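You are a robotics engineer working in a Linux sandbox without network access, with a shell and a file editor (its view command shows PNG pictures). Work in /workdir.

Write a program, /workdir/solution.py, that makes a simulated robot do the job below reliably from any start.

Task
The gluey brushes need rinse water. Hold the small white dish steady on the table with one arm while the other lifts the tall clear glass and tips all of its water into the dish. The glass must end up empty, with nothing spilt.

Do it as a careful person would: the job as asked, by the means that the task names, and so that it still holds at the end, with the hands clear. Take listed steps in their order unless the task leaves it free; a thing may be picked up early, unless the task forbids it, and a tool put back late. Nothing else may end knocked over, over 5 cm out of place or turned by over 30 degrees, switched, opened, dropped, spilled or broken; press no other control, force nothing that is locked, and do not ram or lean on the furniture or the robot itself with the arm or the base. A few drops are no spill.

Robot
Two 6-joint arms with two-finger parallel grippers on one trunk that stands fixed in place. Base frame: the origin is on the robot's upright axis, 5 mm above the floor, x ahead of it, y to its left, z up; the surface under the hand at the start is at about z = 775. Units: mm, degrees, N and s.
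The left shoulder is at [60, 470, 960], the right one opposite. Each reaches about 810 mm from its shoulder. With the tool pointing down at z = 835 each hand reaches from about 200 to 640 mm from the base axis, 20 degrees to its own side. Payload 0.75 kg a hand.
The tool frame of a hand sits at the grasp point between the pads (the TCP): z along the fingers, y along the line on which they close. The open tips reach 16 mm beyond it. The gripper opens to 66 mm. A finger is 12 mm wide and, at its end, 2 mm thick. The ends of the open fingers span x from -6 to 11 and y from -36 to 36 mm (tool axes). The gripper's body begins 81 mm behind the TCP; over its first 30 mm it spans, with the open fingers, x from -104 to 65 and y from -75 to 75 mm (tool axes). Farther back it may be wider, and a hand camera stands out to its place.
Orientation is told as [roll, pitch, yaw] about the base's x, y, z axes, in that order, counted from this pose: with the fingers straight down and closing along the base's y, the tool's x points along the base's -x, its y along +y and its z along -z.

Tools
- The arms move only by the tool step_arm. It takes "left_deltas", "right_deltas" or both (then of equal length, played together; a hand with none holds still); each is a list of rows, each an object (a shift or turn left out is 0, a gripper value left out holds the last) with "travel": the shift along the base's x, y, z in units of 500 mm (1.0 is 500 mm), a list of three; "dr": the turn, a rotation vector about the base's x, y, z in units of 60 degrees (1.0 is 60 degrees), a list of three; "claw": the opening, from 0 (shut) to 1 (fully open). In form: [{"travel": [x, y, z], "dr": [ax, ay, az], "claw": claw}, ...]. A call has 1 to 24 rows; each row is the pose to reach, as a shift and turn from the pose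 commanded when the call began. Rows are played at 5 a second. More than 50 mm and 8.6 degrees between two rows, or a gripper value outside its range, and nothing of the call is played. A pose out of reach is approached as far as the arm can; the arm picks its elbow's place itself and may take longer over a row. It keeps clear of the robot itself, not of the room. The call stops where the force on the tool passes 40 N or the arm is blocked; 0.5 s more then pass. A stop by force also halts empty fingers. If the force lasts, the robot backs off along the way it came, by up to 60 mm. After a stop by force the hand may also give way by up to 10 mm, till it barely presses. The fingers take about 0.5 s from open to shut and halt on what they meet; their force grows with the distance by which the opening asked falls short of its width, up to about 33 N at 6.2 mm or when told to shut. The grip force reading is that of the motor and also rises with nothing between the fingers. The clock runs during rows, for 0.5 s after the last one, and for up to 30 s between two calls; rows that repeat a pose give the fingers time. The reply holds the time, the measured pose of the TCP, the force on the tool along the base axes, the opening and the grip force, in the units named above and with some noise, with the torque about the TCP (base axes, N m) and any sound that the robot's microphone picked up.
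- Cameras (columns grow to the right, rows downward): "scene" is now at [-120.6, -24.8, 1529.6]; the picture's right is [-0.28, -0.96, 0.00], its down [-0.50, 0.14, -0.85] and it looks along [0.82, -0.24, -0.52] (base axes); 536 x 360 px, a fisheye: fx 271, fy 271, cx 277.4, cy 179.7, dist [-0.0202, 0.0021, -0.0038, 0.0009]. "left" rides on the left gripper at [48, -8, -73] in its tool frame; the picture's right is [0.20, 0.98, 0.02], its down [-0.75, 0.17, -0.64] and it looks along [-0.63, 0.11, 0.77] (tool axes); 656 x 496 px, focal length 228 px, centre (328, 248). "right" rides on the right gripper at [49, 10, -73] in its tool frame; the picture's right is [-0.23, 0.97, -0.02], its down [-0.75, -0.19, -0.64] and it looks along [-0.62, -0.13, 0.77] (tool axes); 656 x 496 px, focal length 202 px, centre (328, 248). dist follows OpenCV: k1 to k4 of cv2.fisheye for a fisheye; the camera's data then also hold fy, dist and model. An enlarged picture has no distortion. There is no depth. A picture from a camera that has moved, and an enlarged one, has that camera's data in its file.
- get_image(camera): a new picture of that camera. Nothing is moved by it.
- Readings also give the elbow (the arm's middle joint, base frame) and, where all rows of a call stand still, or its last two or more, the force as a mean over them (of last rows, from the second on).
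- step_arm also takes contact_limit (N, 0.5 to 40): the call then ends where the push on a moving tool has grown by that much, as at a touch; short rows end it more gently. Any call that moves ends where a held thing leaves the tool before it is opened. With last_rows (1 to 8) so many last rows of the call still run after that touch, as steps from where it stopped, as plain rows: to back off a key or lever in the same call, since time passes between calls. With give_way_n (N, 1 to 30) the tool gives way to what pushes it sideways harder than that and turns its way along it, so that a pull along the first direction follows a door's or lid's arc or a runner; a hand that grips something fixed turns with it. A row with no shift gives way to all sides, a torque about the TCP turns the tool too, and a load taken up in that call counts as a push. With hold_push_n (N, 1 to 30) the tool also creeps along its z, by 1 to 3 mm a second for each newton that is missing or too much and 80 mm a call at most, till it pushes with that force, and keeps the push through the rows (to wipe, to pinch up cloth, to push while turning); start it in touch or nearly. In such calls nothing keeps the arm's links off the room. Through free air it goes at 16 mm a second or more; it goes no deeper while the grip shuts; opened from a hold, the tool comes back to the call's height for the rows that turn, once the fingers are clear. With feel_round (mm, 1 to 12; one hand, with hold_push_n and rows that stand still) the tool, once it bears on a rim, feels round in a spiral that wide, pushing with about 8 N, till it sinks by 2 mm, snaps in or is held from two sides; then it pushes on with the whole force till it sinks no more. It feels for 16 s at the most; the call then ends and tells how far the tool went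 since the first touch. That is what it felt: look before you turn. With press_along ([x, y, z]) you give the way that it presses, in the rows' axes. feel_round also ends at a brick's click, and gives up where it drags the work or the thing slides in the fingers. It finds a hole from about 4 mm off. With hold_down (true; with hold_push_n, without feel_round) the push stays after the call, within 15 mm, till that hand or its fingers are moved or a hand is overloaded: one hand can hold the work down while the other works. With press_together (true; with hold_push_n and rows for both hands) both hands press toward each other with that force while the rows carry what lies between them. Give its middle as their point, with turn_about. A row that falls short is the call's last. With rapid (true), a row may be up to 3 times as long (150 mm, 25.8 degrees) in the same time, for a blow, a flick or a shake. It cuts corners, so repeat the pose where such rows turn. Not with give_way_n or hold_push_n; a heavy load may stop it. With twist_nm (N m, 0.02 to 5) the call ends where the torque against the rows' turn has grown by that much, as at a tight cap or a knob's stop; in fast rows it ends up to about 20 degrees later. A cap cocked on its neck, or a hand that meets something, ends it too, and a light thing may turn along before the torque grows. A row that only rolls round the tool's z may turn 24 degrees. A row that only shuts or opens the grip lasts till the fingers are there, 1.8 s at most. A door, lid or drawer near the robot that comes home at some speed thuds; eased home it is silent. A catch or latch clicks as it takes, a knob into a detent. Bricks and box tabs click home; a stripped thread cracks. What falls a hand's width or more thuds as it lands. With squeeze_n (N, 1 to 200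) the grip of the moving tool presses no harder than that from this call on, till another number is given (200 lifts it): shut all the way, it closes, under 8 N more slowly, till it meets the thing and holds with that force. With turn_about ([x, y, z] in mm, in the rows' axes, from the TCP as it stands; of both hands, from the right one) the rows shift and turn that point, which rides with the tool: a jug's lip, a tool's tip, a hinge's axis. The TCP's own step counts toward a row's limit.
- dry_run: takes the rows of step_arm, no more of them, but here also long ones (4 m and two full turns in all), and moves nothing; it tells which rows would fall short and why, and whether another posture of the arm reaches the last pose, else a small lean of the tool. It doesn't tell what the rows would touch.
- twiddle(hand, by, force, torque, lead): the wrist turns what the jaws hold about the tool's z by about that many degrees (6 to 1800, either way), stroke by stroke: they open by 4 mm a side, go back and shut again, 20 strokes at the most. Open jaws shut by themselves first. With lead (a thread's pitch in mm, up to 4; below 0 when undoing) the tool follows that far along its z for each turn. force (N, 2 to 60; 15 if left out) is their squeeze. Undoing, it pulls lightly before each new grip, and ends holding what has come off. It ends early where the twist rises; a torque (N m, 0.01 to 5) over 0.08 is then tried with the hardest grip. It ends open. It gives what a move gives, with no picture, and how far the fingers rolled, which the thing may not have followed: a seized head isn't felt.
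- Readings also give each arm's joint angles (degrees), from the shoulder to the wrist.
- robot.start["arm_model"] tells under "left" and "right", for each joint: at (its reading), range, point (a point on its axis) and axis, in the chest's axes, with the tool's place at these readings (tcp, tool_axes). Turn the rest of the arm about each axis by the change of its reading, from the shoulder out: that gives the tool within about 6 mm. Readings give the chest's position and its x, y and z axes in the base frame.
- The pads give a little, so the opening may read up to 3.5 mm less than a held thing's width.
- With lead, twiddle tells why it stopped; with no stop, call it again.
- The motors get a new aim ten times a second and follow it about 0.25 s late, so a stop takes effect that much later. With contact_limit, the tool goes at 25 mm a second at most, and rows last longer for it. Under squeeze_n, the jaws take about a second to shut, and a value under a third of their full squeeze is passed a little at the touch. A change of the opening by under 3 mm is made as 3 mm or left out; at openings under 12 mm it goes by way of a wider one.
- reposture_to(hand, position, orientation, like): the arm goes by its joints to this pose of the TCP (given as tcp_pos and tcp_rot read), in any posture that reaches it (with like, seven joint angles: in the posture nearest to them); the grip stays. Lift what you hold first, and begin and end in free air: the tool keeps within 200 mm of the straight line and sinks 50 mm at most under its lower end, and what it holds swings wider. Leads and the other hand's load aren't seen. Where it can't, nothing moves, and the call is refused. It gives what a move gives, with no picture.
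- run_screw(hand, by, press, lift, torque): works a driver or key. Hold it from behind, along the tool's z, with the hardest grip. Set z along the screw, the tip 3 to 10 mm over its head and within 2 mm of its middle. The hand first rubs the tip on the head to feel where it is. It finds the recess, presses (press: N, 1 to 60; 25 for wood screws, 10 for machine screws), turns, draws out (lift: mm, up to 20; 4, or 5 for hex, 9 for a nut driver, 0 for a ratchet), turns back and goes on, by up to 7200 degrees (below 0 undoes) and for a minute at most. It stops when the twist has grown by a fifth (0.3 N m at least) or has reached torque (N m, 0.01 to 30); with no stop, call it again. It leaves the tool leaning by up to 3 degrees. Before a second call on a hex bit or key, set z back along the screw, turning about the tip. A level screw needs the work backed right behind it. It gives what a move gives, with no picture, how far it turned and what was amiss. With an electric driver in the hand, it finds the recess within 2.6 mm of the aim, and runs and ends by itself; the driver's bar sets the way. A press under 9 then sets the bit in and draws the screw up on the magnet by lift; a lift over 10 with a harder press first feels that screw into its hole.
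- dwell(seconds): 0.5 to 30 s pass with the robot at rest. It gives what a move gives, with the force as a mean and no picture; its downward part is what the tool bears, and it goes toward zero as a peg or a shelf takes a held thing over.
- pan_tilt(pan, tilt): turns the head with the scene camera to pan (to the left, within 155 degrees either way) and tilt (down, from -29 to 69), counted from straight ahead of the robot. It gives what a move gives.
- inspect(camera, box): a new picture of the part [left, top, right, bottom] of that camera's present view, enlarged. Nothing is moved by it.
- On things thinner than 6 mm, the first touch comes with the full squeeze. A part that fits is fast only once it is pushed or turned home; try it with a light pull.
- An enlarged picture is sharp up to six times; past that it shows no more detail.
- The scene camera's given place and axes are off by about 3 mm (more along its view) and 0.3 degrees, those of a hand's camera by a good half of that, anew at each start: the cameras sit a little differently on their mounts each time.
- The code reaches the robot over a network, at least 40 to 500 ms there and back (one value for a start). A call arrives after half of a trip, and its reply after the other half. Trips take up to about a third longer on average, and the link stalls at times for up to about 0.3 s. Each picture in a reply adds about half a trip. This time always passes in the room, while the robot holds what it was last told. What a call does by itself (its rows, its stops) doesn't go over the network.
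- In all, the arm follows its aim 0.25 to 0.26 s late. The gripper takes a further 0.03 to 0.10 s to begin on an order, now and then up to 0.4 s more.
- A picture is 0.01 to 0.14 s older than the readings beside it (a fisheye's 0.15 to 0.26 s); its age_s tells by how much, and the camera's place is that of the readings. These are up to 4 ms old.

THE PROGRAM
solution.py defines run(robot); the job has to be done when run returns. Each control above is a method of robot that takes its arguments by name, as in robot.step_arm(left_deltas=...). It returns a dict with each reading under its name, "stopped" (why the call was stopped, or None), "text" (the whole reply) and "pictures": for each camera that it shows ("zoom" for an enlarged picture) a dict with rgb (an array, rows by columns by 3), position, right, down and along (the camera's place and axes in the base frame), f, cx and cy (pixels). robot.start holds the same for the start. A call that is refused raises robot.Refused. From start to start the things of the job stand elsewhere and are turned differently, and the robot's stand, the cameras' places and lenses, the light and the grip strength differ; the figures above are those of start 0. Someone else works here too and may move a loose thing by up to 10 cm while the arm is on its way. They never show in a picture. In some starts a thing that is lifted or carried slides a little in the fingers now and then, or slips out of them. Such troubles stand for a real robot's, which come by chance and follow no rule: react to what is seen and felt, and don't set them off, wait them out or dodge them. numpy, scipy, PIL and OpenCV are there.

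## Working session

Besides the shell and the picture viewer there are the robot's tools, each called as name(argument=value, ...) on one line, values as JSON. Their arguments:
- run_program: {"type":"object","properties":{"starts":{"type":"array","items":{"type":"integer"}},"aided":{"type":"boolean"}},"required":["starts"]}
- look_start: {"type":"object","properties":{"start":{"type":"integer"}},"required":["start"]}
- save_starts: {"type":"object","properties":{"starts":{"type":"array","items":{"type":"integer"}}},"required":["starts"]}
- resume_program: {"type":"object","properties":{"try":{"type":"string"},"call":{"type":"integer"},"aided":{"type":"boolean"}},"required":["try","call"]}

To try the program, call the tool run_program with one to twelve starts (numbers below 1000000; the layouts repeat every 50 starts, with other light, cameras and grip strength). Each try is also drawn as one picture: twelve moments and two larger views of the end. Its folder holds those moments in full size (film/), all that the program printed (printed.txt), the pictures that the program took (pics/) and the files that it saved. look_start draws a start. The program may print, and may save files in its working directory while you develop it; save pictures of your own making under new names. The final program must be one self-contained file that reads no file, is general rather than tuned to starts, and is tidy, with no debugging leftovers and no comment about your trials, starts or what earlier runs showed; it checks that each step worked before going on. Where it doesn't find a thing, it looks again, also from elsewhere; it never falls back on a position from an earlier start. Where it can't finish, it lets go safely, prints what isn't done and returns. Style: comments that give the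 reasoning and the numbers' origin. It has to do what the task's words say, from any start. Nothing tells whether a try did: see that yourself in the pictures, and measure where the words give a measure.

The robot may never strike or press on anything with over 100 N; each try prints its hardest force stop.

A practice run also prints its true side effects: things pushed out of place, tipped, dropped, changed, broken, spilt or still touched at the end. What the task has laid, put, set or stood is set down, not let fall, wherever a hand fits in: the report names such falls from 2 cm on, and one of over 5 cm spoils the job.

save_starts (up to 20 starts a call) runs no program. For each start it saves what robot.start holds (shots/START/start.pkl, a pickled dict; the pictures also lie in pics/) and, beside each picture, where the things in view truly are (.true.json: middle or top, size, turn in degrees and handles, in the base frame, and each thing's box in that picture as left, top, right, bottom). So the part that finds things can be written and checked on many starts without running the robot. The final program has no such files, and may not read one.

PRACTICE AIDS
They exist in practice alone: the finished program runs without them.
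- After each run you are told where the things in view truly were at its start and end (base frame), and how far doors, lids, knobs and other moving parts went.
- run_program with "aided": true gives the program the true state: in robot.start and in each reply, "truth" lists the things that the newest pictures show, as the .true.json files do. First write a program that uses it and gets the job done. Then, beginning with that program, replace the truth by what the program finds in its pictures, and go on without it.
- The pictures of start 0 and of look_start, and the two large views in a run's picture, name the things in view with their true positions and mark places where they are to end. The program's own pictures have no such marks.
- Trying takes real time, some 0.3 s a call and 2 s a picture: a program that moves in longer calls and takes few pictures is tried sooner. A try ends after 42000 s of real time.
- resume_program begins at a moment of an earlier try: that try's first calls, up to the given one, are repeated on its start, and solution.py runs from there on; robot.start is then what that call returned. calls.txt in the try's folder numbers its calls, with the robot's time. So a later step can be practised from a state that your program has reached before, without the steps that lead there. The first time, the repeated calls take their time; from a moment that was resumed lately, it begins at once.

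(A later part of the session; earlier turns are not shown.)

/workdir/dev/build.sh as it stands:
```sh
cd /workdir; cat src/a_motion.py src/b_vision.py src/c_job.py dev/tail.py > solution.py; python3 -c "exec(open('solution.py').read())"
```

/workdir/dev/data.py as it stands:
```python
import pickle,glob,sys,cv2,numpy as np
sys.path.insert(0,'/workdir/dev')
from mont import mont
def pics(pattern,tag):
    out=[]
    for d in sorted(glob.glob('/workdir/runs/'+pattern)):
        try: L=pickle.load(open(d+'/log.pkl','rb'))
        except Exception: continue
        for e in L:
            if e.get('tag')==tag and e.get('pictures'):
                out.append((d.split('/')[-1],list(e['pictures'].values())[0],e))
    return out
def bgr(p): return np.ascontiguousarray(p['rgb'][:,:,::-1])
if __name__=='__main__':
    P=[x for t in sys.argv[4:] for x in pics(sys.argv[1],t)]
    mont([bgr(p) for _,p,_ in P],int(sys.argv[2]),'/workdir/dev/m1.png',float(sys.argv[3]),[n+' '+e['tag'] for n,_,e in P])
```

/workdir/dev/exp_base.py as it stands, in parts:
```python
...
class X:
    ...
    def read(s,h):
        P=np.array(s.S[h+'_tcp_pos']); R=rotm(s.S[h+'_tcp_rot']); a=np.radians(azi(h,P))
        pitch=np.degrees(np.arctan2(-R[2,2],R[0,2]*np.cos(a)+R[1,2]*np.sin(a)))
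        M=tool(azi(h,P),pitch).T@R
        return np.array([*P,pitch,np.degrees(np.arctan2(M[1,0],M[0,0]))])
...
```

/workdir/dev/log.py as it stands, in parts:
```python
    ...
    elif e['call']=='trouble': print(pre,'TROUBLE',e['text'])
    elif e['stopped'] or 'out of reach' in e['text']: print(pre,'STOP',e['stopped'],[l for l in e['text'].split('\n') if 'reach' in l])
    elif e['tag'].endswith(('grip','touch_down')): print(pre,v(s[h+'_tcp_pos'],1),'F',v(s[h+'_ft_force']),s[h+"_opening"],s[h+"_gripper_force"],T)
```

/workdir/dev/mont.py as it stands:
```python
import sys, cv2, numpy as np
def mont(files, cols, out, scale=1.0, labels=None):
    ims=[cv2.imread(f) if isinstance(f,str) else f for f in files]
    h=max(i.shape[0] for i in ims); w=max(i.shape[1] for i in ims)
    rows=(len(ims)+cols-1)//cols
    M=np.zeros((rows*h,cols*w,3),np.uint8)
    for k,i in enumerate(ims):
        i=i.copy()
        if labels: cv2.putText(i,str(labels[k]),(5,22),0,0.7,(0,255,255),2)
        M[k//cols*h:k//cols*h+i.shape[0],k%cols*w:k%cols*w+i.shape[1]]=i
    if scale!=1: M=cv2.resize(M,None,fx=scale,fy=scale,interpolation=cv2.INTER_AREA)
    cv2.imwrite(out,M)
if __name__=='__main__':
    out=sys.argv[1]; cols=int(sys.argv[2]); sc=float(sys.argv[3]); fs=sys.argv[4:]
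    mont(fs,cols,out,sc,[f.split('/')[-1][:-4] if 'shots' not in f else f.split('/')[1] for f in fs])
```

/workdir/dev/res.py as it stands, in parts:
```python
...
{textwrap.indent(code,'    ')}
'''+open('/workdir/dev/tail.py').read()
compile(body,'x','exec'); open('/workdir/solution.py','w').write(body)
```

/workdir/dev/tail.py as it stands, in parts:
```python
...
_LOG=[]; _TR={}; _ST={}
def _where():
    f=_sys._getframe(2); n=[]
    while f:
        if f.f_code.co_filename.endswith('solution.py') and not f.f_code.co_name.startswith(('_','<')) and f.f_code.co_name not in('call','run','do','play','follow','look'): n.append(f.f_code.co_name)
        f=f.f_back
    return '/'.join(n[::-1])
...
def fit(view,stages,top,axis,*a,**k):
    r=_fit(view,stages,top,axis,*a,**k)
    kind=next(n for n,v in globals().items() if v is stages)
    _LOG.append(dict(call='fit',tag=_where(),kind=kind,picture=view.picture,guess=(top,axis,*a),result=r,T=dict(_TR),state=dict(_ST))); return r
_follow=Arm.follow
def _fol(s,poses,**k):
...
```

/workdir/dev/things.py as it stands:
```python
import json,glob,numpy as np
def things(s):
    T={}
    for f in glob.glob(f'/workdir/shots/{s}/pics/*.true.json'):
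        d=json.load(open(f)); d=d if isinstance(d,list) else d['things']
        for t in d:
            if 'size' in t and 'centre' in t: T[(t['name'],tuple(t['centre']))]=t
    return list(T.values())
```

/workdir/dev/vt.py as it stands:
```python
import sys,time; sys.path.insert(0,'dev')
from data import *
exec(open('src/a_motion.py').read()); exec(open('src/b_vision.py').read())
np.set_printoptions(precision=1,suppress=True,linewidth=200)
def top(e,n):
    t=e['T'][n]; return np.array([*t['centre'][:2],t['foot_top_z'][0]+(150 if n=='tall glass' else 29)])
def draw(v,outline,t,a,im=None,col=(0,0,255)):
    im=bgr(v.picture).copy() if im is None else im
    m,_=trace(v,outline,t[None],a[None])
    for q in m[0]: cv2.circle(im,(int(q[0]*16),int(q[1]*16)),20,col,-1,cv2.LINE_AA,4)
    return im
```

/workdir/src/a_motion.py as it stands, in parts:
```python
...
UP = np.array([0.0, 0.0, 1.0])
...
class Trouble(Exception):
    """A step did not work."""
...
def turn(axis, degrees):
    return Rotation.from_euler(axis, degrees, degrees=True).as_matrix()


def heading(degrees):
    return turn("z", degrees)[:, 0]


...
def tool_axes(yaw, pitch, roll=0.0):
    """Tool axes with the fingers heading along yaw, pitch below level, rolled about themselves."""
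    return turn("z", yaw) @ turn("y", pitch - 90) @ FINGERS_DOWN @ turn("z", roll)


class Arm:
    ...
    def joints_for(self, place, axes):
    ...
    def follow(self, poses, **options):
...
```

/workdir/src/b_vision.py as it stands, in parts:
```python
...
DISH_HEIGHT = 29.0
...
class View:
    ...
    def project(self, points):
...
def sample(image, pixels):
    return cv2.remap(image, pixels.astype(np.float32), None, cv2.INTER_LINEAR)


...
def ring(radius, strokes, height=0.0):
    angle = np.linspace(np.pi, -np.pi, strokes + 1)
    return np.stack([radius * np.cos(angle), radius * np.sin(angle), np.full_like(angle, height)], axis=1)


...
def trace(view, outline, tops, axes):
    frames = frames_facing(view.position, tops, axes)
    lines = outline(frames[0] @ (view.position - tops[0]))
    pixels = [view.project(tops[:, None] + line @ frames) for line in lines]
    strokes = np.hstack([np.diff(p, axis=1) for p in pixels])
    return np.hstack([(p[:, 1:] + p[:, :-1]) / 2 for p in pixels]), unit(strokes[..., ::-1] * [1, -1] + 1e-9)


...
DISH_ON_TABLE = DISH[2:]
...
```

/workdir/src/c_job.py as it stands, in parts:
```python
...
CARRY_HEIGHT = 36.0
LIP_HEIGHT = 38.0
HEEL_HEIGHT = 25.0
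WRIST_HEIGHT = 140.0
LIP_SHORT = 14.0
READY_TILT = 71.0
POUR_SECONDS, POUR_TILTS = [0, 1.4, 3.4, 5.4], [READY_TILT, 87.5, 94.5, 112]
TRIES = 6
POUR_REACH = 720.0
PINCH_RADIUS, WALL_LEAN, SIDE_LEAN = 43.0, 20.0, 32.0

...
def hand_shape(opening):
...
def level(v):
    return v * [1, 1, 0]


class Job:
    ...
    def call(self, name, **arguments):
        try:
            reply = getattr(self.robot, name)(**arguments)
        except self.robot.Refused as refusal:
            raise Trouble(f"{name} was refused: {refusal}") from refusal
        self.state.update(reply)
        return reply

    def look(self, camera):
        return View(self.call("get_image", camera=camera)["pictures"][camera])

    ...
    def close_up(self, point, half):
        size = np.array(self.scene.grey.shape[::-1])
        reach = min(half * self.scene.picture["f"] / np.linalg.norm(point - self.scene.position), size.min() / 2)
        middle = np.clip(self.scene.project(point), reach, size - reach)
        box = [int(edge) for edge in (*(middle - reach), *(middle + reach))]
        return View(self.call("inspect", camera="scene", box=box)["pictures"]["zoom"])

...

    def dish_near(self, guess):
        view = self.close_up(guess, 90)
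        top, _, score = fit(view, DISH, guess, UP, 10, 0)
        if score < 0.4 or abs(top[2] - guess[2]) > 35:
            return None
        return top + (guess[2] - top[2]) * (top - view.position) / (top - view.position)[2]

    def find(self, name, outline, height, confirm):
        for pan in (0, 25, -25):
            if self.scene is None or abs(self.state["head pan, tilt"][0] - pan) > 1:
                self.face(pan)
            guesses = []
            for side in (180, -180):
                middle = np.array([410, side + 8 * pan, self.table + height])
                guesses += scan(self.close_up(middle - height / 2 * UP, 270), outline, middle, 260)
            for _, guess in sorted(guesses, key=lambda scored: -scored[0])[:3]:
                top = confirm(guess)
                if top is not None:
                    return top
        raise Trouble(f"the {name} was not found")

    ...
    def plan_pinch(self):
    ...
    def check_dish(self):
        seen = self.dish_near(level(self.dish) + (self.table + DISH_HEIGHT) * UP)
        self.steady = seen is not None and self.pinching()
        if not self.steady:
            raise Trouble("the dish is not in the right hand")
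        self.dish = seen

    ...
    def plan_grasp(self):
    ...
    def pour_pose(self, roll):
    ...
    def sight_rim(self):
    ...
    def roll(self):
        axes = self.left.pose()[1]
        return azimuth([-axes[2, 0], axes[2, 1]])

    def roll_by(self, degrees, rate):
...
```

```bash
cd /workdir && python3 - <<'E'
s=open('src/c_job.py').read()
a=s.index('    def dish_near'); b=s.index('    def find(')
s=s[:a]+'''    def dish_near(self, guess, needed=0.48):
        top, _, score = fit(self.close_up(guess, 90), DISH_ON_TABLE, guess, UP, np.array([8, 8, 0]), 0)
        return top if score > needed else None

'''+s[b:]
s=s.replace("(self.table + DISH_HEIGHT) * UP)\n        self.steady","(self.table + DISH_HEIGHT) * UP, 0.38)\n        self.steady")
s=s.replace("= 43.0, 20.0, 32.0","= 41.5, 17.0, 32.0")
open('src/c_job.py','w').write(s)
s=open('dev/tail.py').read()
if '_scan' not in s:
    s=s.replace("_follow=Arm.follow","""_scan=scan
def scan(view,outline,middle,half):
    r=_scan(view,outline,middle,half); _LOG.append(dict(call='scan',tag=_where(),what=outline.__name__,picture=view.picture,middle=middle,result=r,T=dict(_TR),state=dict(_ST))); return r
_follow=Arm.follow""")
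    open('dev/tail.py','w').write(s)
s=open('dev/log.py').read()
s=s.replace("elif e['stopped'] or","elif 'n' not in e: pass\n    elif e['stopped'] or"); open('dev/log.py','w').write(s)
E
cat > dev/t9.py <<'E'
exec(open('dev/vt.py').read())
for d in sorted(glob.glob('runs/'+sys.argv[1])):
    L=pickle.load(open(d+'/log.pkl','rb')); o=d[-7:]
    E=[(i,e) for i,e in enumerate(L) if e['call']=='inspect' and e['tag'].endswith('find/close_up')]
    for (i,a),(_,b) in zip(E[::2],E[1::2]):
        dish='find_dish' in a['tag']; n='small dish' if dish else 'tall glass'
        if n not in b['T']: continue
        T=top(b,n); G=[]
        for e,side in((a,180),(b,-180)):
            G+=scan(View(e['pictures']['zoom']),dish_outline if dish else glass_outline,np.array([410,side,T[2]]),260)
        t=max([s for s,p in G if np.linalg.norm(p-T)<16]+[0]); f=max([(s,tuple(p[:2].astype(int).tolist())) for s,p in G if np.linalg.norm(p-T)>=16])
        o+=f" {'DG'[not dish]}{t:.2f}/{f[0]:.2f}"+(str(f[1]) if f[0]>t-.08 else '')
    print(o)
E
python3 dev/t9.py '020*'
```

```text
_start0 G0.76/0.39 D0.71/0.52 G0.76/0.34 G0.79/0.46 D0.73/0.49 D0.74/0.39
start12 G0.82/0.40 D0.79/0.43 G0.82/0.43 D0.79/0.43 G0.81/0.38 G0.82/0.46 D0.80/0.43
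start18 G0.70/0.35 D0.73/0.60 G0.71/0.36 D0.73/0.59 G0.70/0.39 D0.77/0.60 G0.70/0.39 D0.74/0.60 G0.71/0.38 D0.77/0.60 G0.71/0.40 D0.79/0.60
start19 G0.75/0.38 D0.79/0.41 G0.75/0.38 D0.82/0.41 G0.75/0.37 G0.80/0.42 D0.76/0.40
start28 G0.79/0.37 D0.80/0.40 G0.80/0.36 G0.82/0.43 D0.81/0.39
start29 G0.79/0.35 D0.75/0.38 G0.79/0.38 D0.75/0.43 G0.79/0.36 D0.78/0.37 G0.79/0.37 D0.79/0.42 G0.79/0.36 D0.80/0.38 G0.79/0.38 D0.81/0.41
start38 G0.79/0.44 D0.76/0.40 G0.79/0.43 G0.82/0.44 D0.74/0.41
_start6 G0.67/0.38 D0.76/0.37 G0.68/0.36 D0.72/0.35 G0.68/0.31 G0.65/0.46 D0.75/0.39
```

```bash
cd /workdir && cat > dev/wet.py <<'E'
import sys; sys.path.insert(0,'/workdir/dev')
from data import *
ims=[];lab=[]
for d in sorted(glob.glob('/workdir/runs/'+sys.argv[1])):
    L=pickle.load(open(d+'/log.pkl','rb'))
    A=[e for e in L if e['tag'].endswith('dbg_after')]
    if not A: continue
    im=bgr(A[-1]['pictures']['right'])[0:330,90:590].astype(np.float32)
    m=np.median(im,axis=(0,1)); im=np.clip((im/m-1)*330+170,0,255).astype(np.uint8)
    ims.append(im); lab.append(d.split('/')[-1])
mont(ims,int(sys.argv[2]),'/workdir/dev/m1.png',float(sys.argv[3]),lab)
E
python3 dev/wet.py '020*' 3 0.9
```

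```text
(no output)
```

View /workdir/dev/m1.png

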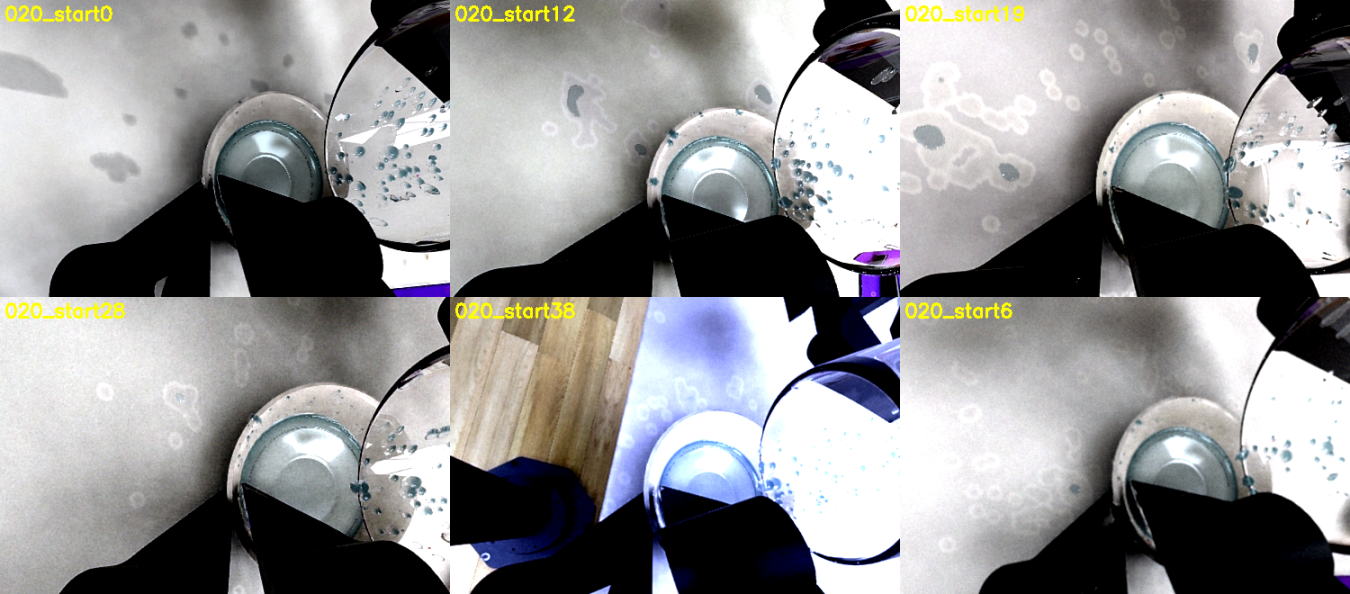

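```bash
cd /workdir && cat > dev/area.py <<'E'
exec(open('dev/vt.py').read())
def wet(pb,pa,D):
    g=np.stack(np.meshgrid(np.arange(-170,120.),np.arange(-160,160.),[0]),-1)[:,:,0]+D
    out=[];ok=True
    for p in (pb,pa):
        v=View(p); px=v.project(g); im=v.grey.copy()
        o,_=trace(v,dish_outline,(D+29*UP)[None],UP[None]); cv2.fillPoly(im,[o[0].astype(np.int32)],0)
        w=sample(cv2.GaussianBlur(im,(0,0),1),px); out.append(np.log(w+1)); ok=ok&(w>90)&(((g-v.position)@v.axes[2])>20)
    ok=cv2.erode(ok.astype(np.uint8),np.ones((7,7)))>0
    r=np.where(ok,out[1]-out[0],-1).astype(np.float32)
    k=cv2.getStructuringElement(cv2.MORPH_ELLIPSE,(31,31))
    return (cv2.morphologyEx(r,cv2.MORPH_CLOSE,k)-r>0.075)&ok&(g[...,0]<D[0]+35),ok
ims=[];lab=[]
for d in sorted(glob.glob('runs/'+sys.argv[1])):
    E=[e for e in pickle.load(open(d+'/log.pkl','rb')) if e.get('pictures') and 'wet' in e['tag']]
    if len(E)<4: continue
    D=np.array(E[0]['T']['small dish']['centre'])-14.5*UP; P=[list(e['pictures'].values())[0] for e in E]
    (a,oa),(b,ob)=wet(P[0],P[2],D),wet(P[1],P[3],D)
    print(d[5:8],'scene',a.sum(),'right',b.sum(),'all',(b|(a&~ob)).sum())
    ims.append(np.uint8(np.dstack([a*200+oa*50,ob*50,b*200+ob*50]))); lab.append(d[5:8])
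mont(ims,6,'dev/m1.png',0.8,lab)
E
python3 dev/area.py '01[2-7]*'; python3 dev/log.py 020_start0 aim | tail -3
```

```text
012 scene 598 right 651 all 670
013 scene 770 right 824 all 958
014 scene 330 right 666 all 691
015 scene 858 right 886 all 1155
016 scene 664 right 679 all 753
017 scene 241 right 249 all 388
47 64s aim/sight_rim FIT 0.95 [393 -126 890] d [-4.7 1.8 10.0] tilt 69.9  L[458 -97] z799 t70
48 67s aim/roll_by miss [-1 -1 -0] lag [-0.2 0.8 1.0] F [-12 20 4] 60.4 33.0 L[461 -100] z785 t71
49 67s aim/sight_rim FIT 0.95 [397 -130 873] d [1.8 -0.3 -2.2] tilt 70.3  L[461 -100] z785 t71
```

View /workdir/dev/m1.png

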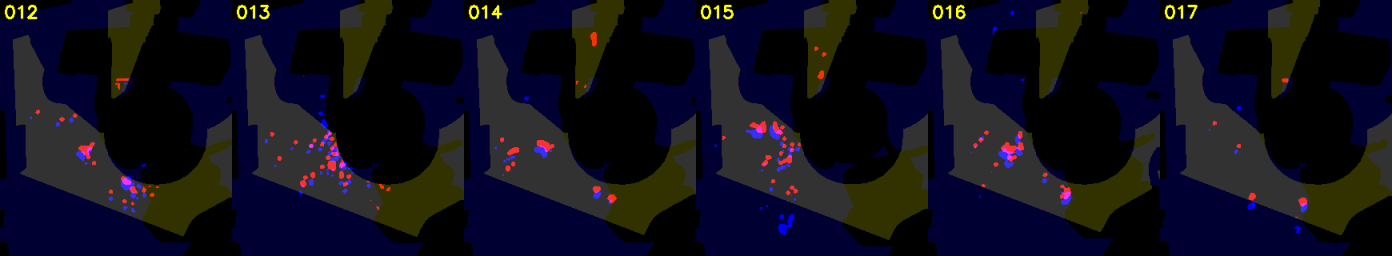

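```bash
cd /workdir && cat > dev/e4.py <<'E'
def wet():
    j.close_up(j.dish-29*UP,170); j.look('right')
tilt,miss=j.sight_rim(); r0=j.roll(); G0={k:globals()[k] for k in G}
wet()
globals().update(G)
j.roll_by(A[0]-tilt,4); tilt,miss=j.sight_rim()
t=np.arange(.2,T[-1]+.01,.2)
j.left.follow([j.pour_pose(r) for r in j.roll()-tilt+np.interp(t,T,A)])
j.call('dwell',seconds=1); globals().update(G0)
j.roll_by(r0-j.roll(),20); wet()
E
python3 dev/res.py 020_start0 49 dev/e4.py 'G=dict(LIP_HEIGHT=34,HEEL_HEIGHT=12);T=[0,0.8,2.8,3.8];A=[77,87.5,94.5,103]'
```

```text
(no output)
```

resume_program(try="020_start0", call=49, aided=true)

```text
start 0: the program ran to its end; ended at 84 s after 11 calls; force stops 0; side effects: jar of brushes tipped; flake dish is still touched; jar of brushes is still touched; picture: runs/021_start0/film.png
truly, at the start (base frame, mm): tall glass middle [410.0, 122.0, 850.0], turned -63.0 degrees; small dish middle [373.0, -145.0, 790.0], turned 79.0 degrees; soft mop brush middle [528.0, -324.0, 783.0], turned -170.0 degrees; heart stamp middle [595.0, -290.0, 799.0], turned -149.0 degrees; jar lid middle [660.0, -193.0, 798.0], turned -65.0 degrees
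truly, at the end (base frame, mm): tall glass middle [460.0, -99.0, 856.0], turned -77.0 degrees; small dish middle [376.0, -145.0, 790.0], turned 76.0 degrees; jar lid middle [660.0, -193.0, 798.0], turned -65.0 degrees; empty jar middle [660.0, -193.0, 788.0], turned -65.0 degrees; heart stamp middle [595.0, -290.0, 799.0], turned -149.0 degrees; soft mop brush middle [528.0, -324.0, 783.0], turned -170.0 degrees; dial middle [710.0, -1.0, 823.0], turned to 0.0 degrees (shut 0.0, open 355.0); kitchen timer middle [710.0, -1.0, 792.0], turned -61.0 degrees; jar lid middle [742.0, -88.0, 802.0], turned -57.0 degrees; jar lid middle [742.0, -140.0, 802.0], turned -32.0 degrees; kitchen scale middle [614.0, 141.0, 784.0], turned -84.0 degrees; star stamp middle [709.0, -266.0, 799.0], turned -40.0 degrees; ring stamp middle [645.0, -355.0, 799.0], turned -20.0 degrees; wooden jar tray middle [769.0, -140.0, 784.0], turned -90.0 degrees; jar lid middle [796.0, -88.0, 802.0], turned -132.0 degrees; jar lid middle [796.0, -140.0, 802.0], turned -107.0 degrees
truly, parts that move: dial turns from 0 (shut) to 355 (open) degrees: 0 at the start, 0 to 0 on the way, 0 at the end
```

```bash
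cd /workdir && python3 dev/res.py 020_start0 49 dev/e4.py 'G=dict(LIP_HEIGHT=34,HEEL_HEIGHT=12,LIP_SHORT=4);T=[0,0.8,2.8,3.8];A=[77,87.5,94.5,103]'
```

```text
(no output)
```

resume_program(try="020_start0", call=49, aided=true)

```text
start 0: the program ran to its end; ended at 84 s after 11 calls; force stops 0; side effects: jar of brushes tipped; flake dish is still touched; jar of brushes is still touched; picture: runs/022_start0/film.png
truly, at the start (base frame, mm): tall glass middle [410.0, 122.0, 850.0], turned -63.0 degrees; small dish middle [373.0, -145.0, 790.0], turned 79.0 degrees; soft mop brush middle [528.0, -324.0, 783.0], turned -170.0 degrees; heart stamp middle [595.0, -290.0, 799.0], turned -149.0 degrees; jar lid middle [660.0, -193.0, 798.0], turned -65.0 degrees
truly, at the end (base frame, mm): tall glass middle [461.0, -104.0, 854.0], turned -85.0 degrees; small dish middle [376.0, -145.0, 790.0], turned 76.0 degrees; jar lid middle [660.0, -193.0, 798.0], turned -65.0 degrees; empty jar middle [660.0, -193.0, 788.0], turned -65.0 degrees; heart stamp middle [595.0, -290.0, 799.0], turned -149.0 degrees; soft mop brush middle [528.0, -324.0, 783.0], turned -170.0 degrees; dial middle [710.0, -1.0, 823.0], turned to 0.0 degrees (shut 0.0, open 355.0); kitchen timer middle [710.0, -1.0, 792.0], turned -61.0 degrees; jar lid middle [742.0, -88.0, 802.0], turned -57.0 degrees; jar lid middle [742.0, -140.0, 802.0], turned -32.0 degrees; kitchen scale middle [614.0, 141.0, 784.0], turned -84.0 degrees; star stamp middle [709.0, -266.0, 799.0], turned -40.0 degrees; ring stamp middle [645.0, -355.0, 799.0], turned -20.0 degrees; wooden jar tray middle [769.0, -140.0, 784.0], turned -90.0 degrees; jar lid middle [796.0, -88.0, 802.0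], turned -132.0 degrees; jar lid middle [796.0, -140.0, 802.0], turned -107.0 degrees
truly, parts that move: dial turns from 0 (shut) to 355 (open) degrees: 0 at the start, 0 to 0 on the way, 0 at the end
```

```bash
cd /workdir && python3 dev/res.py 020_start0 49 dev/e4.py 'G=dict(LIP_HEIGHT=34,HEEL_HEIGHT=22);T=[0,0.8,2.0,2.8];A=[75,90,95,103]'
```

```text
(no output)
```

resume_program(try="020_start0", call=49, aided=true)

```text
start 0: the program ran to its end; ended at 82 s after 11 calls; force stops 0; side effects: jar of brushes tipped; flake dish is still touched; jar of brushes is still touched; picture: runs/023_start0/film.png
truly, at the start (base frame, mm): tall glass middle [410.0, 122.0, 850.0], turned -63.0 degrees; small dish middle [373.0, -145.0, 790.0], turned 79.0 degrees; soft mop brush middle [528.0, -324.0, 783.0], turned -170.0 degrees; heart stamp middle [595.0, -290.0, 799.0], turned -149.0 degrees; jar lid middle [660.0, -193.0, 798.0], turned -65.0 degrees
truly, at the end (base frame, mm): tall glass middle [460.0, -103.0, 849.0], turned -80.0 degrees; small dish middle [376.0, -145.0, 790.0], turned 76.0 degrees; jar lid middle [660.0, -193.0, 798.0], turned -65.0 degrees; empty jar middle [660.0, -193.0, 788.0], turned -65.0 degrees; heart stamp middle [595.0, -290.0, 799.0], turned -149.0 degrees; soft mop brush middle [528.0, -324.0, 783.0], turned -170.0 degrees; dial middle [710.0, -1.0, 823.0], turned to 0.0 degrees (shut 0.0, open 355.0); kitchen timer middle [710.0, -1.0, 792.0], turned -61.0 degrees; jar lid middle [742.0, -88.0, 802.0], turned -57.0 degrees; jar lid middle [742.0, -140.0, 802.0], turned -32.0 degrees; kitchen scale middle [614.0, 141.0, 784.0], turned -84.0 degrees; star stamp middle [709.0, -266.0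, 799.0], turned -40.0 degrees; ring stamp middle [645.0, -355.0, 799.0], turned -20.0 degrees; wooden jar tray middle [769.0, -140.0, 784.0], turned -90.0 degrees; jar lid middle [796.0, -88.0, 802.0], turned -132.0 degrees; jar lid middle [796.0, -140.0, 802.0], turned -107.0 degrees
truly, parts that move: dial turns from 0 (shut) to 355 (open) degrees: 0 at the start, 0 to 0 on the way, 0 at the end
```

```bash
cd /workdir && python3 dev/res.py 020_start0 49 dev/e4.py 'G=dict(LIP_HEIGHT=28,HEEL_HEIGHT=12);T=[0,0.8,2.8,3.8];A=[77,87.5,94.5,103]'
```

```text
(no output)
```

resume_program(try="020_start0", call=49, aided=true)

```text
start 0: the program ran to its end; ended at 84 s after 11 calls; force stops 0; side effects: jar of brushes tipped; flake dish is still touched; jar of brushes is still touched; picture: runs/024_start0/film.png
truly, at the start (base frame, mm): tall glass middle [410.0, 122.0, 850.0], turned -63.0 degrees; small dish middle [373.0, -145.0, 790.0], turned 79.0 degrees; soft mop brush middle [528.0, -324.0, 783.0], turned -170.0 degrees; heart stamp middle [595.0, -290.0, 799.0], turned -149.0 degrees; jar lid middle [660.0, -193.0, 798.0], turned -65.0 degrees
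truly, at the end (base frame, mm): tall glass middle [459.0, -101.0, 856.0], turned -78.0 degrees; small dish middle [376.0, -145.0, 790.0], turned 76.0 degrees; jar lid middle [660.0, -193.0, 798.0], turned -65.0 degrees; empty jar middle [660.0, -193.0, 788.0], turned -65.0 degrees; heart stamp middle [595.0, -290.0, 799.0], turned -149.0 degrees; soft mop brush middle [528.0, -324.0, 783.0], turned -170.0 degrees; dial middle [710.0, -1.0, 823.0], turned to 0.0 degrees (shut 0.0, open 355.0); kitchen timer middle [710.0, -1.0, 792.0], turned -61.0 degrees; jar lid middle [742.0, -88.0, 802.0], turned -57.0 degrees; jar lid middle [742.0, -140.0, 802.0], turned -32.0 degrees; kitchen scale middle [614.0, 141.0, 784.0], turned -84.0 degrees; star stamp middle [709.0, -266.0, 799.0], turned -40.0 degrees; ring stamp middle [645.0, -355.0, 799.0], turned -20.0 degrees; wooden jar tray middle [769.0, -140.0, 784.0], turned -90.0 degrees; jar lid middle [796.0, -88.0, 802.0], turned -132.0 degrees; jar lid middle [796.0, -140.0, 802.0], turned -107.0 degrees
truly, parts that move: dial turns from 0 (shut) to 355 (open) degrees: 0 at the start, 0 to 0 on the way, 0 at the end
```

```bash
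cd /workdir && python3 dev/area.py '02[1-4]*'
```

```text
021 scene 562 right 1020 all 1045
022 scene 1208 right 1471 all 1751
023 scene 181 right 471 all 489
024 scene 13 right 85 all 85
```

View /workdir/dev/m1.png

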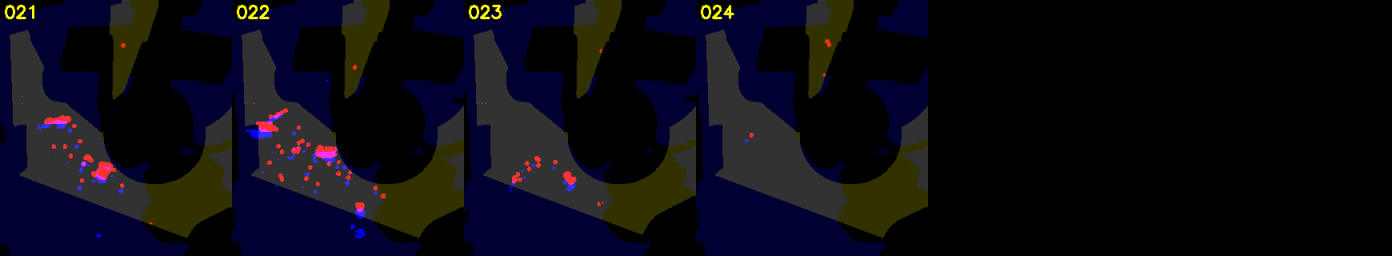

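```bash
cd /workdir && python3 dev/res.py 020_start0 49 dev/e4.py 'G=dict(LIP_HEIGHT=28,HEEL_HEIGHT=20);T=[0,0.8,2.0,2.8];A=[75,90,95,103]'
```

```text
(no output)
```

resume_program(try="020_start0", call=49, aided=true)

```text
start 0: the program ran to its end; ended at 82 s after 11 calls; force stops 0; side effects: jar of brushes tipped; flake dish is still touched; jar of brushes is still touched; picture: runs/025_start0/film.png
truly, at the start (base frame, mm): tall glass middle [410.0, 122.0, 850.0], turned -63.0 degrees; small dish middle [373.0, -145.0, 790.0], turned 79.0 degrees; soft mop brush middle [528.0, -324.0, 783.0], turned -170.0 degrees; heart stamp middle [595.0, -290.0, 799.0], turned -149.0 degrees; jar lid middle [660.0, -193.0, 798.0], turned -65.0 degrees
truly, at the end (base frame, mm): tall glass middle [460.0, -103.0, 851.0], turned -81.0 degrees; small dish middle [376.0, -145.0, 790.0], turned 76.0 degrees; jar lid middle [660.0, -193.0, 798.0], turned -65.0 degrees; empty jar middle [660.0, -193.0, 788.0], turned -65.0 degrees; heart stamp middle [595.0, -290.0, 799.0], turned -149.0 degrees; soft mop brush middle [528.0, -324.0, 783.0], turned -170.0 degrees; dial middle [710.0, -1.0, 823.0], turned to 0.0 degrees (shut 0.0, open 355.0); kitchen timer middle [710.0, -1.0, 792.0], turned -61.0 degrees; jar lid middle [742.0, -88.0, 802.0], turned -57.0 degrees; jar lid middle [742.0, -140.0, 802.0], turned -32.0 degrees; kitchen scale middle [614.0, 141.0, 784.0], turned -84.0 degrees; star stamp middle [709.0, -266.0, 799.0], turned -40.0 degrees; ring stamp middle [645.0, -355.0, 799.0], turned -20.0 degrees; wooden jar tray middle [769.0, -140.0, 784.0], turned -90.0 degrees; jar lid middle [796.0, -88.0, 802.0], turned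 -132.0 degrees; jar lid middle [796.0, -140.0, 802.0], turned -107.0 degrees
truly, parts that move: dial turns from 0 (shut) to 355 (open) degrees: 0 at the start, 0 to 0 on the way, 0 at the end
```

```bash
cd /workdir && python3 dev/res.py 020_start0 49 dev/e4.py 'G=dict(LIP_HEIGHT=22,HEEL_HEIGHT=14);T=[0,0.8,2.4,3.2];A=[75,89,95,103]'
```

```text
(no output)
```

resume_program(try="020_start0", call=49, aided=true)

```text
start 0: the program ran to its end; ended at 83 s after 11 calls; force stops 0; side effects: jar of brushes tipped; flake dish is still touched; jar of brushes is still touched; picture: runs/026_start0/film.png
truly, at the start (base frame, mm): tall glass middle [410.0, 122.0, 850.0], turned -63.0 degrees; small dish middle [373.0, -145.0, 790.0], turned 79.0 degrees; soft mop brush middle [528.0, -324.0, 783.0], turned -170.0 degrees; heart stamp middle [595.0, -290.0, 799.0], turned -149.0 degrees; jar lid middle [660.0, -193.0, 798.0], turned -65.0 degrees
truly, at the end (base frame, mm): tall glass middle [460.0, -100.0, 850.0], turned -82.0 degrees; small dish middle [376.0, -145.0, 790.0], turned 76.0 degrees; jar lid middle [660.0, -193.0, 798.0], turned -65.0 degrees; empty jar middle [660.0, -193.0, 788.0], turned -65.0 degrees; heart stamp middle [595.0, -290.0, 799.0], turned -149.0 degrees; soft mop brush middle [528.0, -324.0, 783.0], turned -170.0 degrees; dial middle [710.0, -1.0, 823.0], turned to 0.0 degrees (shut 0.0, open 355.0); kitchen timer middle [710.0, -1.0, 792.0], turned -61.0 degrees; jar lid middle [742.0, -88.0, 802.0], turned -57.0 degrees; jar lid middle [742.0, -140.0, 802.0], turned -32.0 degrees; kitchen scale middle [614.0, 141.0, 784.0], turned -84.0 degrees; star stamp middle [709.0, -266.0, 799.0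], turned -40.0 degrees; ring stamp middle [645.0, -355.0, 799.0], turned -20.0 degrees; wooden jar tray middle [769.0, -140.0, 784.0], turned -90.0 degrees; jar lid middle [796.0, -88.0, 802.0], turned -132.0 degrees; jar lid middle [796.0, -140.0, 802.0], turned -107.0 degrees
truly, parts that move: dial turns from 0 (shut) to 355 (open) degrees: 0 at the start, 0 to 0 on the way, 0 at the end
```

```bash
cd /workdir && python3 dev/res.py 020_start0 49 dev/e4.py 'G=dict(LIP_HEIGHT=28,HEEL_HEIGHT=20,LIP_SHORT=21);T=[0,0.8,2.4,3.2];A=[75,89,95,103]'
```

```text
(no output)
```

resume_program(try="020_start0", call=49, aided=true)

```text
start 0: the program ran to its end; ended at 83 s after 11 calls; force stops 0; side effects: jar of brushes tipped; flake dish is still touched; jar of brushes is still touched; picture: runs/027_start0/film.png
truly, at the start (base frame, mm): tall glass middle [410.0, 122.0, 850.0], turned -63.0 degrees; small dish middle [373.0, -145.0, 790.0], turned 79.0 degrees; soft mop brush middle [528.0, -324.0, 783.0], turned -170.0 degrees; heart stamp middle [595.0, -290.0, 799.0], turned -149.0 degrees; jar lid middle [660.0, -193.0, 798.0], turned -65.0 degrees
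truly, at the end (base frame, mm): tall glass middle [461.0, -101.0, 852.0], turned -82.0 degrees; small dish middle [376.0, -145.0, 790.0], turned 76.0 degrees; jar lid middle [660.0, -193.0, 798.0], turned -65.0 degrees; empty jar middle [660.0, -193.0, 788.0], turned -65.0 degrees; heart stamp middle [595.0, -290.0, 799.0], turned -149.0 degrees; soft mop brush middle [528.0, -324.0, 783.0], turned -170.0 degrees; dial middle [710.0, -1.0, 823.0], turned to 0.0 degrees (shut 0.0, open 355.0); kitchen timer middle [710.0, -1.0, 792.0], turned -61.0 degrees; jar lid middle [742.0, -88.0, 802.0], turned -57.0 degrees; jar lid middle [742.0, -140.0, 802.0], turned -32.0 degrees; kitchen scale middle [614.0, 141.0, 784.0], turned -84.0 degrees; star stamp middle [709.0, -266.0, 799.0], turned -40.0 degrees; ring stamp middle [645.0, -355.0, 799.0], turned -20.0 degrees; wooden jar tray middle [769.0, -140.0, 784.0], turned -90.0 degrees; jar lid middle [796.0, -88.0, 802.0], turned -132.0 degrees; jar lid middle [796.0, -140.0, 802.0], turned -107.0 degrees
truly, parts that move: dial turns from 0 (shut) to 355 (open) degrees: 0 at the start, 0 to 0 on the way, 0 at the end
```

```bash
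cd /workdir && python3 dev/res.py 020_start0 49 dev/e4.py 'G=dict(LIP_HEIGHT=28,HEEL_HEIGHT=20,LIP_SHORT=15);T=[0,1.0,3.0,4.0];A=[74,87.5,94.5,103]'
```

```text
(no output)
```

resume_program(try="020_start0", call=49, aided=true)

```text
start 0: the program ran to its end; ended at 83 s after 11 calls; force stops 0; side effects: jar of brushes tipped; flake dish is still touched; jar of brushes is still touched; picture: runs/028_start0/film.png
truly, at the start (base frame, mm): tall glass middle [410.0, 122.0, 850.0], turned -63.0 degrees; small dish middle [373.0, -145.0, 790.0], turned 79.0 degrees; soft mop brush middle [528.0, -324.0, 783.0], turned -170.0 degrees; heart stamp middle [595.0, -290.0, 799.0], turned -149.0 degrees; jar lid middle [660.0, -193.0, 798.0], turned -65.0 degrees
truly, at the end (base frame, mm): tall glass middle [459.0, -100.0, 853.0], turned -78.0 degrees; small dish middle [376.0, -145.0, 790.0], turned 76.0 degrees; jar lid middle [660.0, -193.0, 798.0], turned -65.0 degrees; empty jar middle [660.0, -193.0, 788.0], turned -65.0 degrees; heart stamp middle [595.0, -290.0, 799.0], turned -149.0 degrees; soft mop brush middle [528.0, -324.0, 783.0], turned -170.0 degrees; dial middle [710.0, -1.0, 823.0], turned to 0.0 degrees (shut 0.0, open 355.0); kitchen timer middle [710.0, -1.0, 792.0], turned -61.0 degrees; jar lid middle [742.0, -88.0, 802.0], turned -57.0 degrees; jar lid middle [742.0, -140.0, 802.0], turned -32.0 degrees; kitchen scale middle [614.0, 141.0, 784.0], turned -84.0 degrees; star stamp middle [709.0, -266.0, 799.0], turned -40.0 degrees; ring stamp middle [645.0, -355.0, 799.0], turned -20.0 degrees; wooden jar tray middle [769.0, -140.0, 784.0], turned -90.0 degrees; jar lid middle [796.0, -88.0, 802.0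], turned -132.0 degrees; jar lid middle [796.0, -140.0, 802.0], turned -107.0 degrees
truly, parts that move: dial turns from 0 (shut) to 355 (open) degrees: 0 at the start, 0 to 0 on the way, 0 at the end
```

```bash
cd /workdir && python3 dev/area.py '02[5-8]*'; python3 - <<'E'
import pickle,glob,numpy as np
for d in sorted(glob.glob('runs/02[1-8]*')):
    e=[e for e in pickle.load(open(d+'/log.pkl','rb')) if e['call']=='dwell'][0]; g,D=e['T']['tall glass'],e['T']['small dish']; t=np.radians(g['tilt'])
    print(d[5:8],'tilt',g['tilt'],'lip',round(g['centre'][2]+75*np.cos(t)-31*np.sin(t)-775),'dish',D['centre'],D['tilt'],e['state']['left_opening'])
E
```

```text
025 scene 251 right 170 all 246
026 scene 214 right 260 all 378
027 scene 74 right 191 all 196
028 scene 17 right 224 all 224
021 tilt 102 lip 36 dish [376.0, -145.0, 790.0] 1 60.4
022 tilt 100 lip 39 dish [376.0, -145.0, 790.0] 1 60.2
023 tilt 102 lip 34 dish [376.0, -145.0, 790.0] 1 60.4
024 tilt 102 lip 31 dish [376.0, -145.0, 790.0] 1 60.4
025 tilt 100 lip 29 dish [376.0, -145.0, 790.0] 1 60.4
026 tilt 98 lip 27 dish [376.0, -145.0, 790.0] 1 60.4
027 tilt 101 lip 30 dish [376.0, -145.0, 790.0] 1 60.4
028 tilt 101 lip 31 dish [376.0, -145.0, 790.0] 1 60.4
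```

```bash
cd /workdir && python3 - <<'E'
s=open('src/c_job.py').read()
s=s.replace("LIP_HEIGHT = 38.0\nHEEL_HEIGHT = 25.0","LIP_HEIGHT = 28.0\nHEEL_HEIGHT = 21.0").replace("LIP_SHORT = 14.0","LIP_SHORT = 18.0")
s=s.replace("[0, 1.4, 3.4, 5.4], [READY_TILT, 87.5, 94.5, 112]","[0, 1.2, 2.8, 4.6], [READY_TILT, 89, 95, 112]").replace("READY_TILT = 71.0","READY_TILT = 72.0")
open('src/c_job.py','w').write(s)
E
cat > dev/t10.py <<'E'
exec(open('dev/vt.py').read())
def tint(v,pts):
    rgb=sample(v.picture['rgb'].astype(np.float32),v.project(pts)[None])[0]+1
    return np.median(np.log(rgb[:,1]/rgb[:,0]))
def disc(c,radii): return c+np.vstack([ring(r,40) for r in radii])
for d in sorted(glob.glob('runs/'+sys.argv[1])):
    L=pickle.load(open(d+'/log.pkl','rb')); o=d[-7:]
    for tag,h,ri,ro in(('find/glass_near',140,(6,12,18),(42,46)),('find/dish_near',17,(6,12,18),(58,62))):
        E=[e for e in L if e['call']=='fit' and tag in e['tag']]; o+=' '+tag[5]
        for e in (E[0],E[-1]):
            v=View(e['picture']); c=e['result'][0]-h*UP
            o+=f" {100*(tint(v,disc(c,ri))-tint(v,disc(c,ro))):.1f}"
    print(o,end=' | ')
E
python3 dev/t10.py '020*'
```

```text
_start0 g 4.7 0.4 d 0.5 4.6 | start12 g 4.6 0.5 d -0.9 4.0 | start18 g 4.2 4.4 d 0.4 0.5 | start19 g 4.8 -0.3 d 0.2 4.5 | start28 g 5.2 -1.3 d -1.3 3.9 | start29 g 6.2 6.2 d 1.4 1.3 | start38 g 6.3 0.8 d 0.8 5.1 | _start6 g 4.7 0.3 d -0.0 3.6 | 
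```

```bash
cd /workdir && cat > dev/cover.py <<'E'
import sys; sys.path.insert(0,'dev')
from things import things
exec(''.join(open('src/'+f).read() for f in('a_motion.py','b_vision.py','c_job.py')))
np.set_printoptions(precision=0,suppress=True)
class R:
    start={}
    def dry_run(s,**k): return {'text':''}
rng=np.random.default_rng(1); bad=[]; n=0
for s in range(40):
    T={t['name']:np.array(t['centre']) for t in things(s)}
    for k in range(7):
        g,d=T['tall glass']+75*UP,T['small dish']+14.5*UP
        m=rng.uniform(50,100)*heading(rng.uniform(0,360))
        if k: g,d=(g+m,d) if k%2 else (g,d+m)
        if np.linalg.norm(level(g-d))<90 or g[0]<235 or d[0]<255: continue
        n+=1; j=Job(R()); j.glass,j.dish,j.table=g,d,g[2]-150
        j.left.command=j.left.joints_for(*j.left_rest); j.right.command=j.right.joints_for(*j.right_rest)
        try:
            side,axes,vp,draw=j.plan_pinch()[:4]; j.dish=d+draw
            j.right.pose=lambda:(j.dish+PINCH_RADIUS*heading(side),axes)
            if np.linalg.norm(level(g-j.dish))<85: raise Trouble('drawn into glass')
            j.plan_grasp()
        except Trouble as t: bad.append(f'{s}/{k} g{g[:2]} d{d[:2]} {str(t)[4:14]}')
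print(len(bad),'of',n); print('\n'.join(bad))
for lean in (32,45,55,65):
    A=tool_axes(20,73,90)@turn('y',lean); P=hand_shape(26); print(lean,(P[P[:,2]<-30]@A.T)[:,2].min()+31,end='; ')
E
time python3 dev/cover.py
```

```text
2 of 266
28/4 g[324. 248.] d[609.  18.] right hand
28/6 g[324. 248.] d[532. 125.] right hand
32 35.12174333508804; 45 6.986373472717148; 55 -14.117430896897325; 65 -34.04580341784833; 
real	0m3.207s
user	0m3.178s
sys	0m0.111s
```

```bash
cd /workdir && cat > dev/td.py <<'E'
import pickle,glob,sys,numpy as np
for d in sorted(glob.glob('/workdir/runs/'+sys.argv[1])):
    L=pickle.load(open(d+'/log.pkl','rb')); o=d.split('start')[1]; z=None
    for i,e in enumerate(L):
        if e['call']=='step_arm' and 'set_down' in e['tag'] and e['T']:
            g,D=e['T']['tall glass'],e['T']['small dish']; h=g['centre'][2]-75-(D['centre'][2]-14.5); zz=e['state']['left_tcp_pos'][2]
            o+=f" | pre h{h:.0f} t{g['tilt']}:" if 'touch' not in e['tag'] else f" {zz-z:.1f}(h{h:.0f})"; z=zz
    print(o)
E
python3 dev/td.py '020*'
```

```text
0 | pre h14 t1: -4.1(h10) -3.2(h6) -3.4(h4) -2.5(h2) -1.2(h-0) -0.1(h-0)
12 | pre h10 t0: -2.6(h6) -3.6(h4) -3.9(h-0) -1.1(h-2) -0.1(h-2)
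18
19 | pre h10 t1: -2.9(h6) -3.5(h4) -2.7(h2) -2.2(h-0) -0.3(h-2)
28 | pre h12 t2: -3.2(h10) -2.7(h6) -3.6(h2) -2.7(h0) -1.3(h-2) -0.3(h-2)
29
38 | pre h8 t1: -3.8(h4) -2.1(h2) -2.4(h-0) -0.2(h-0)
6 | pre h14 t0: -3.6(h10) -2.7(h8) -3.8(h4) -2.1(h2) -1.4(h0) 0.2(h0)
```

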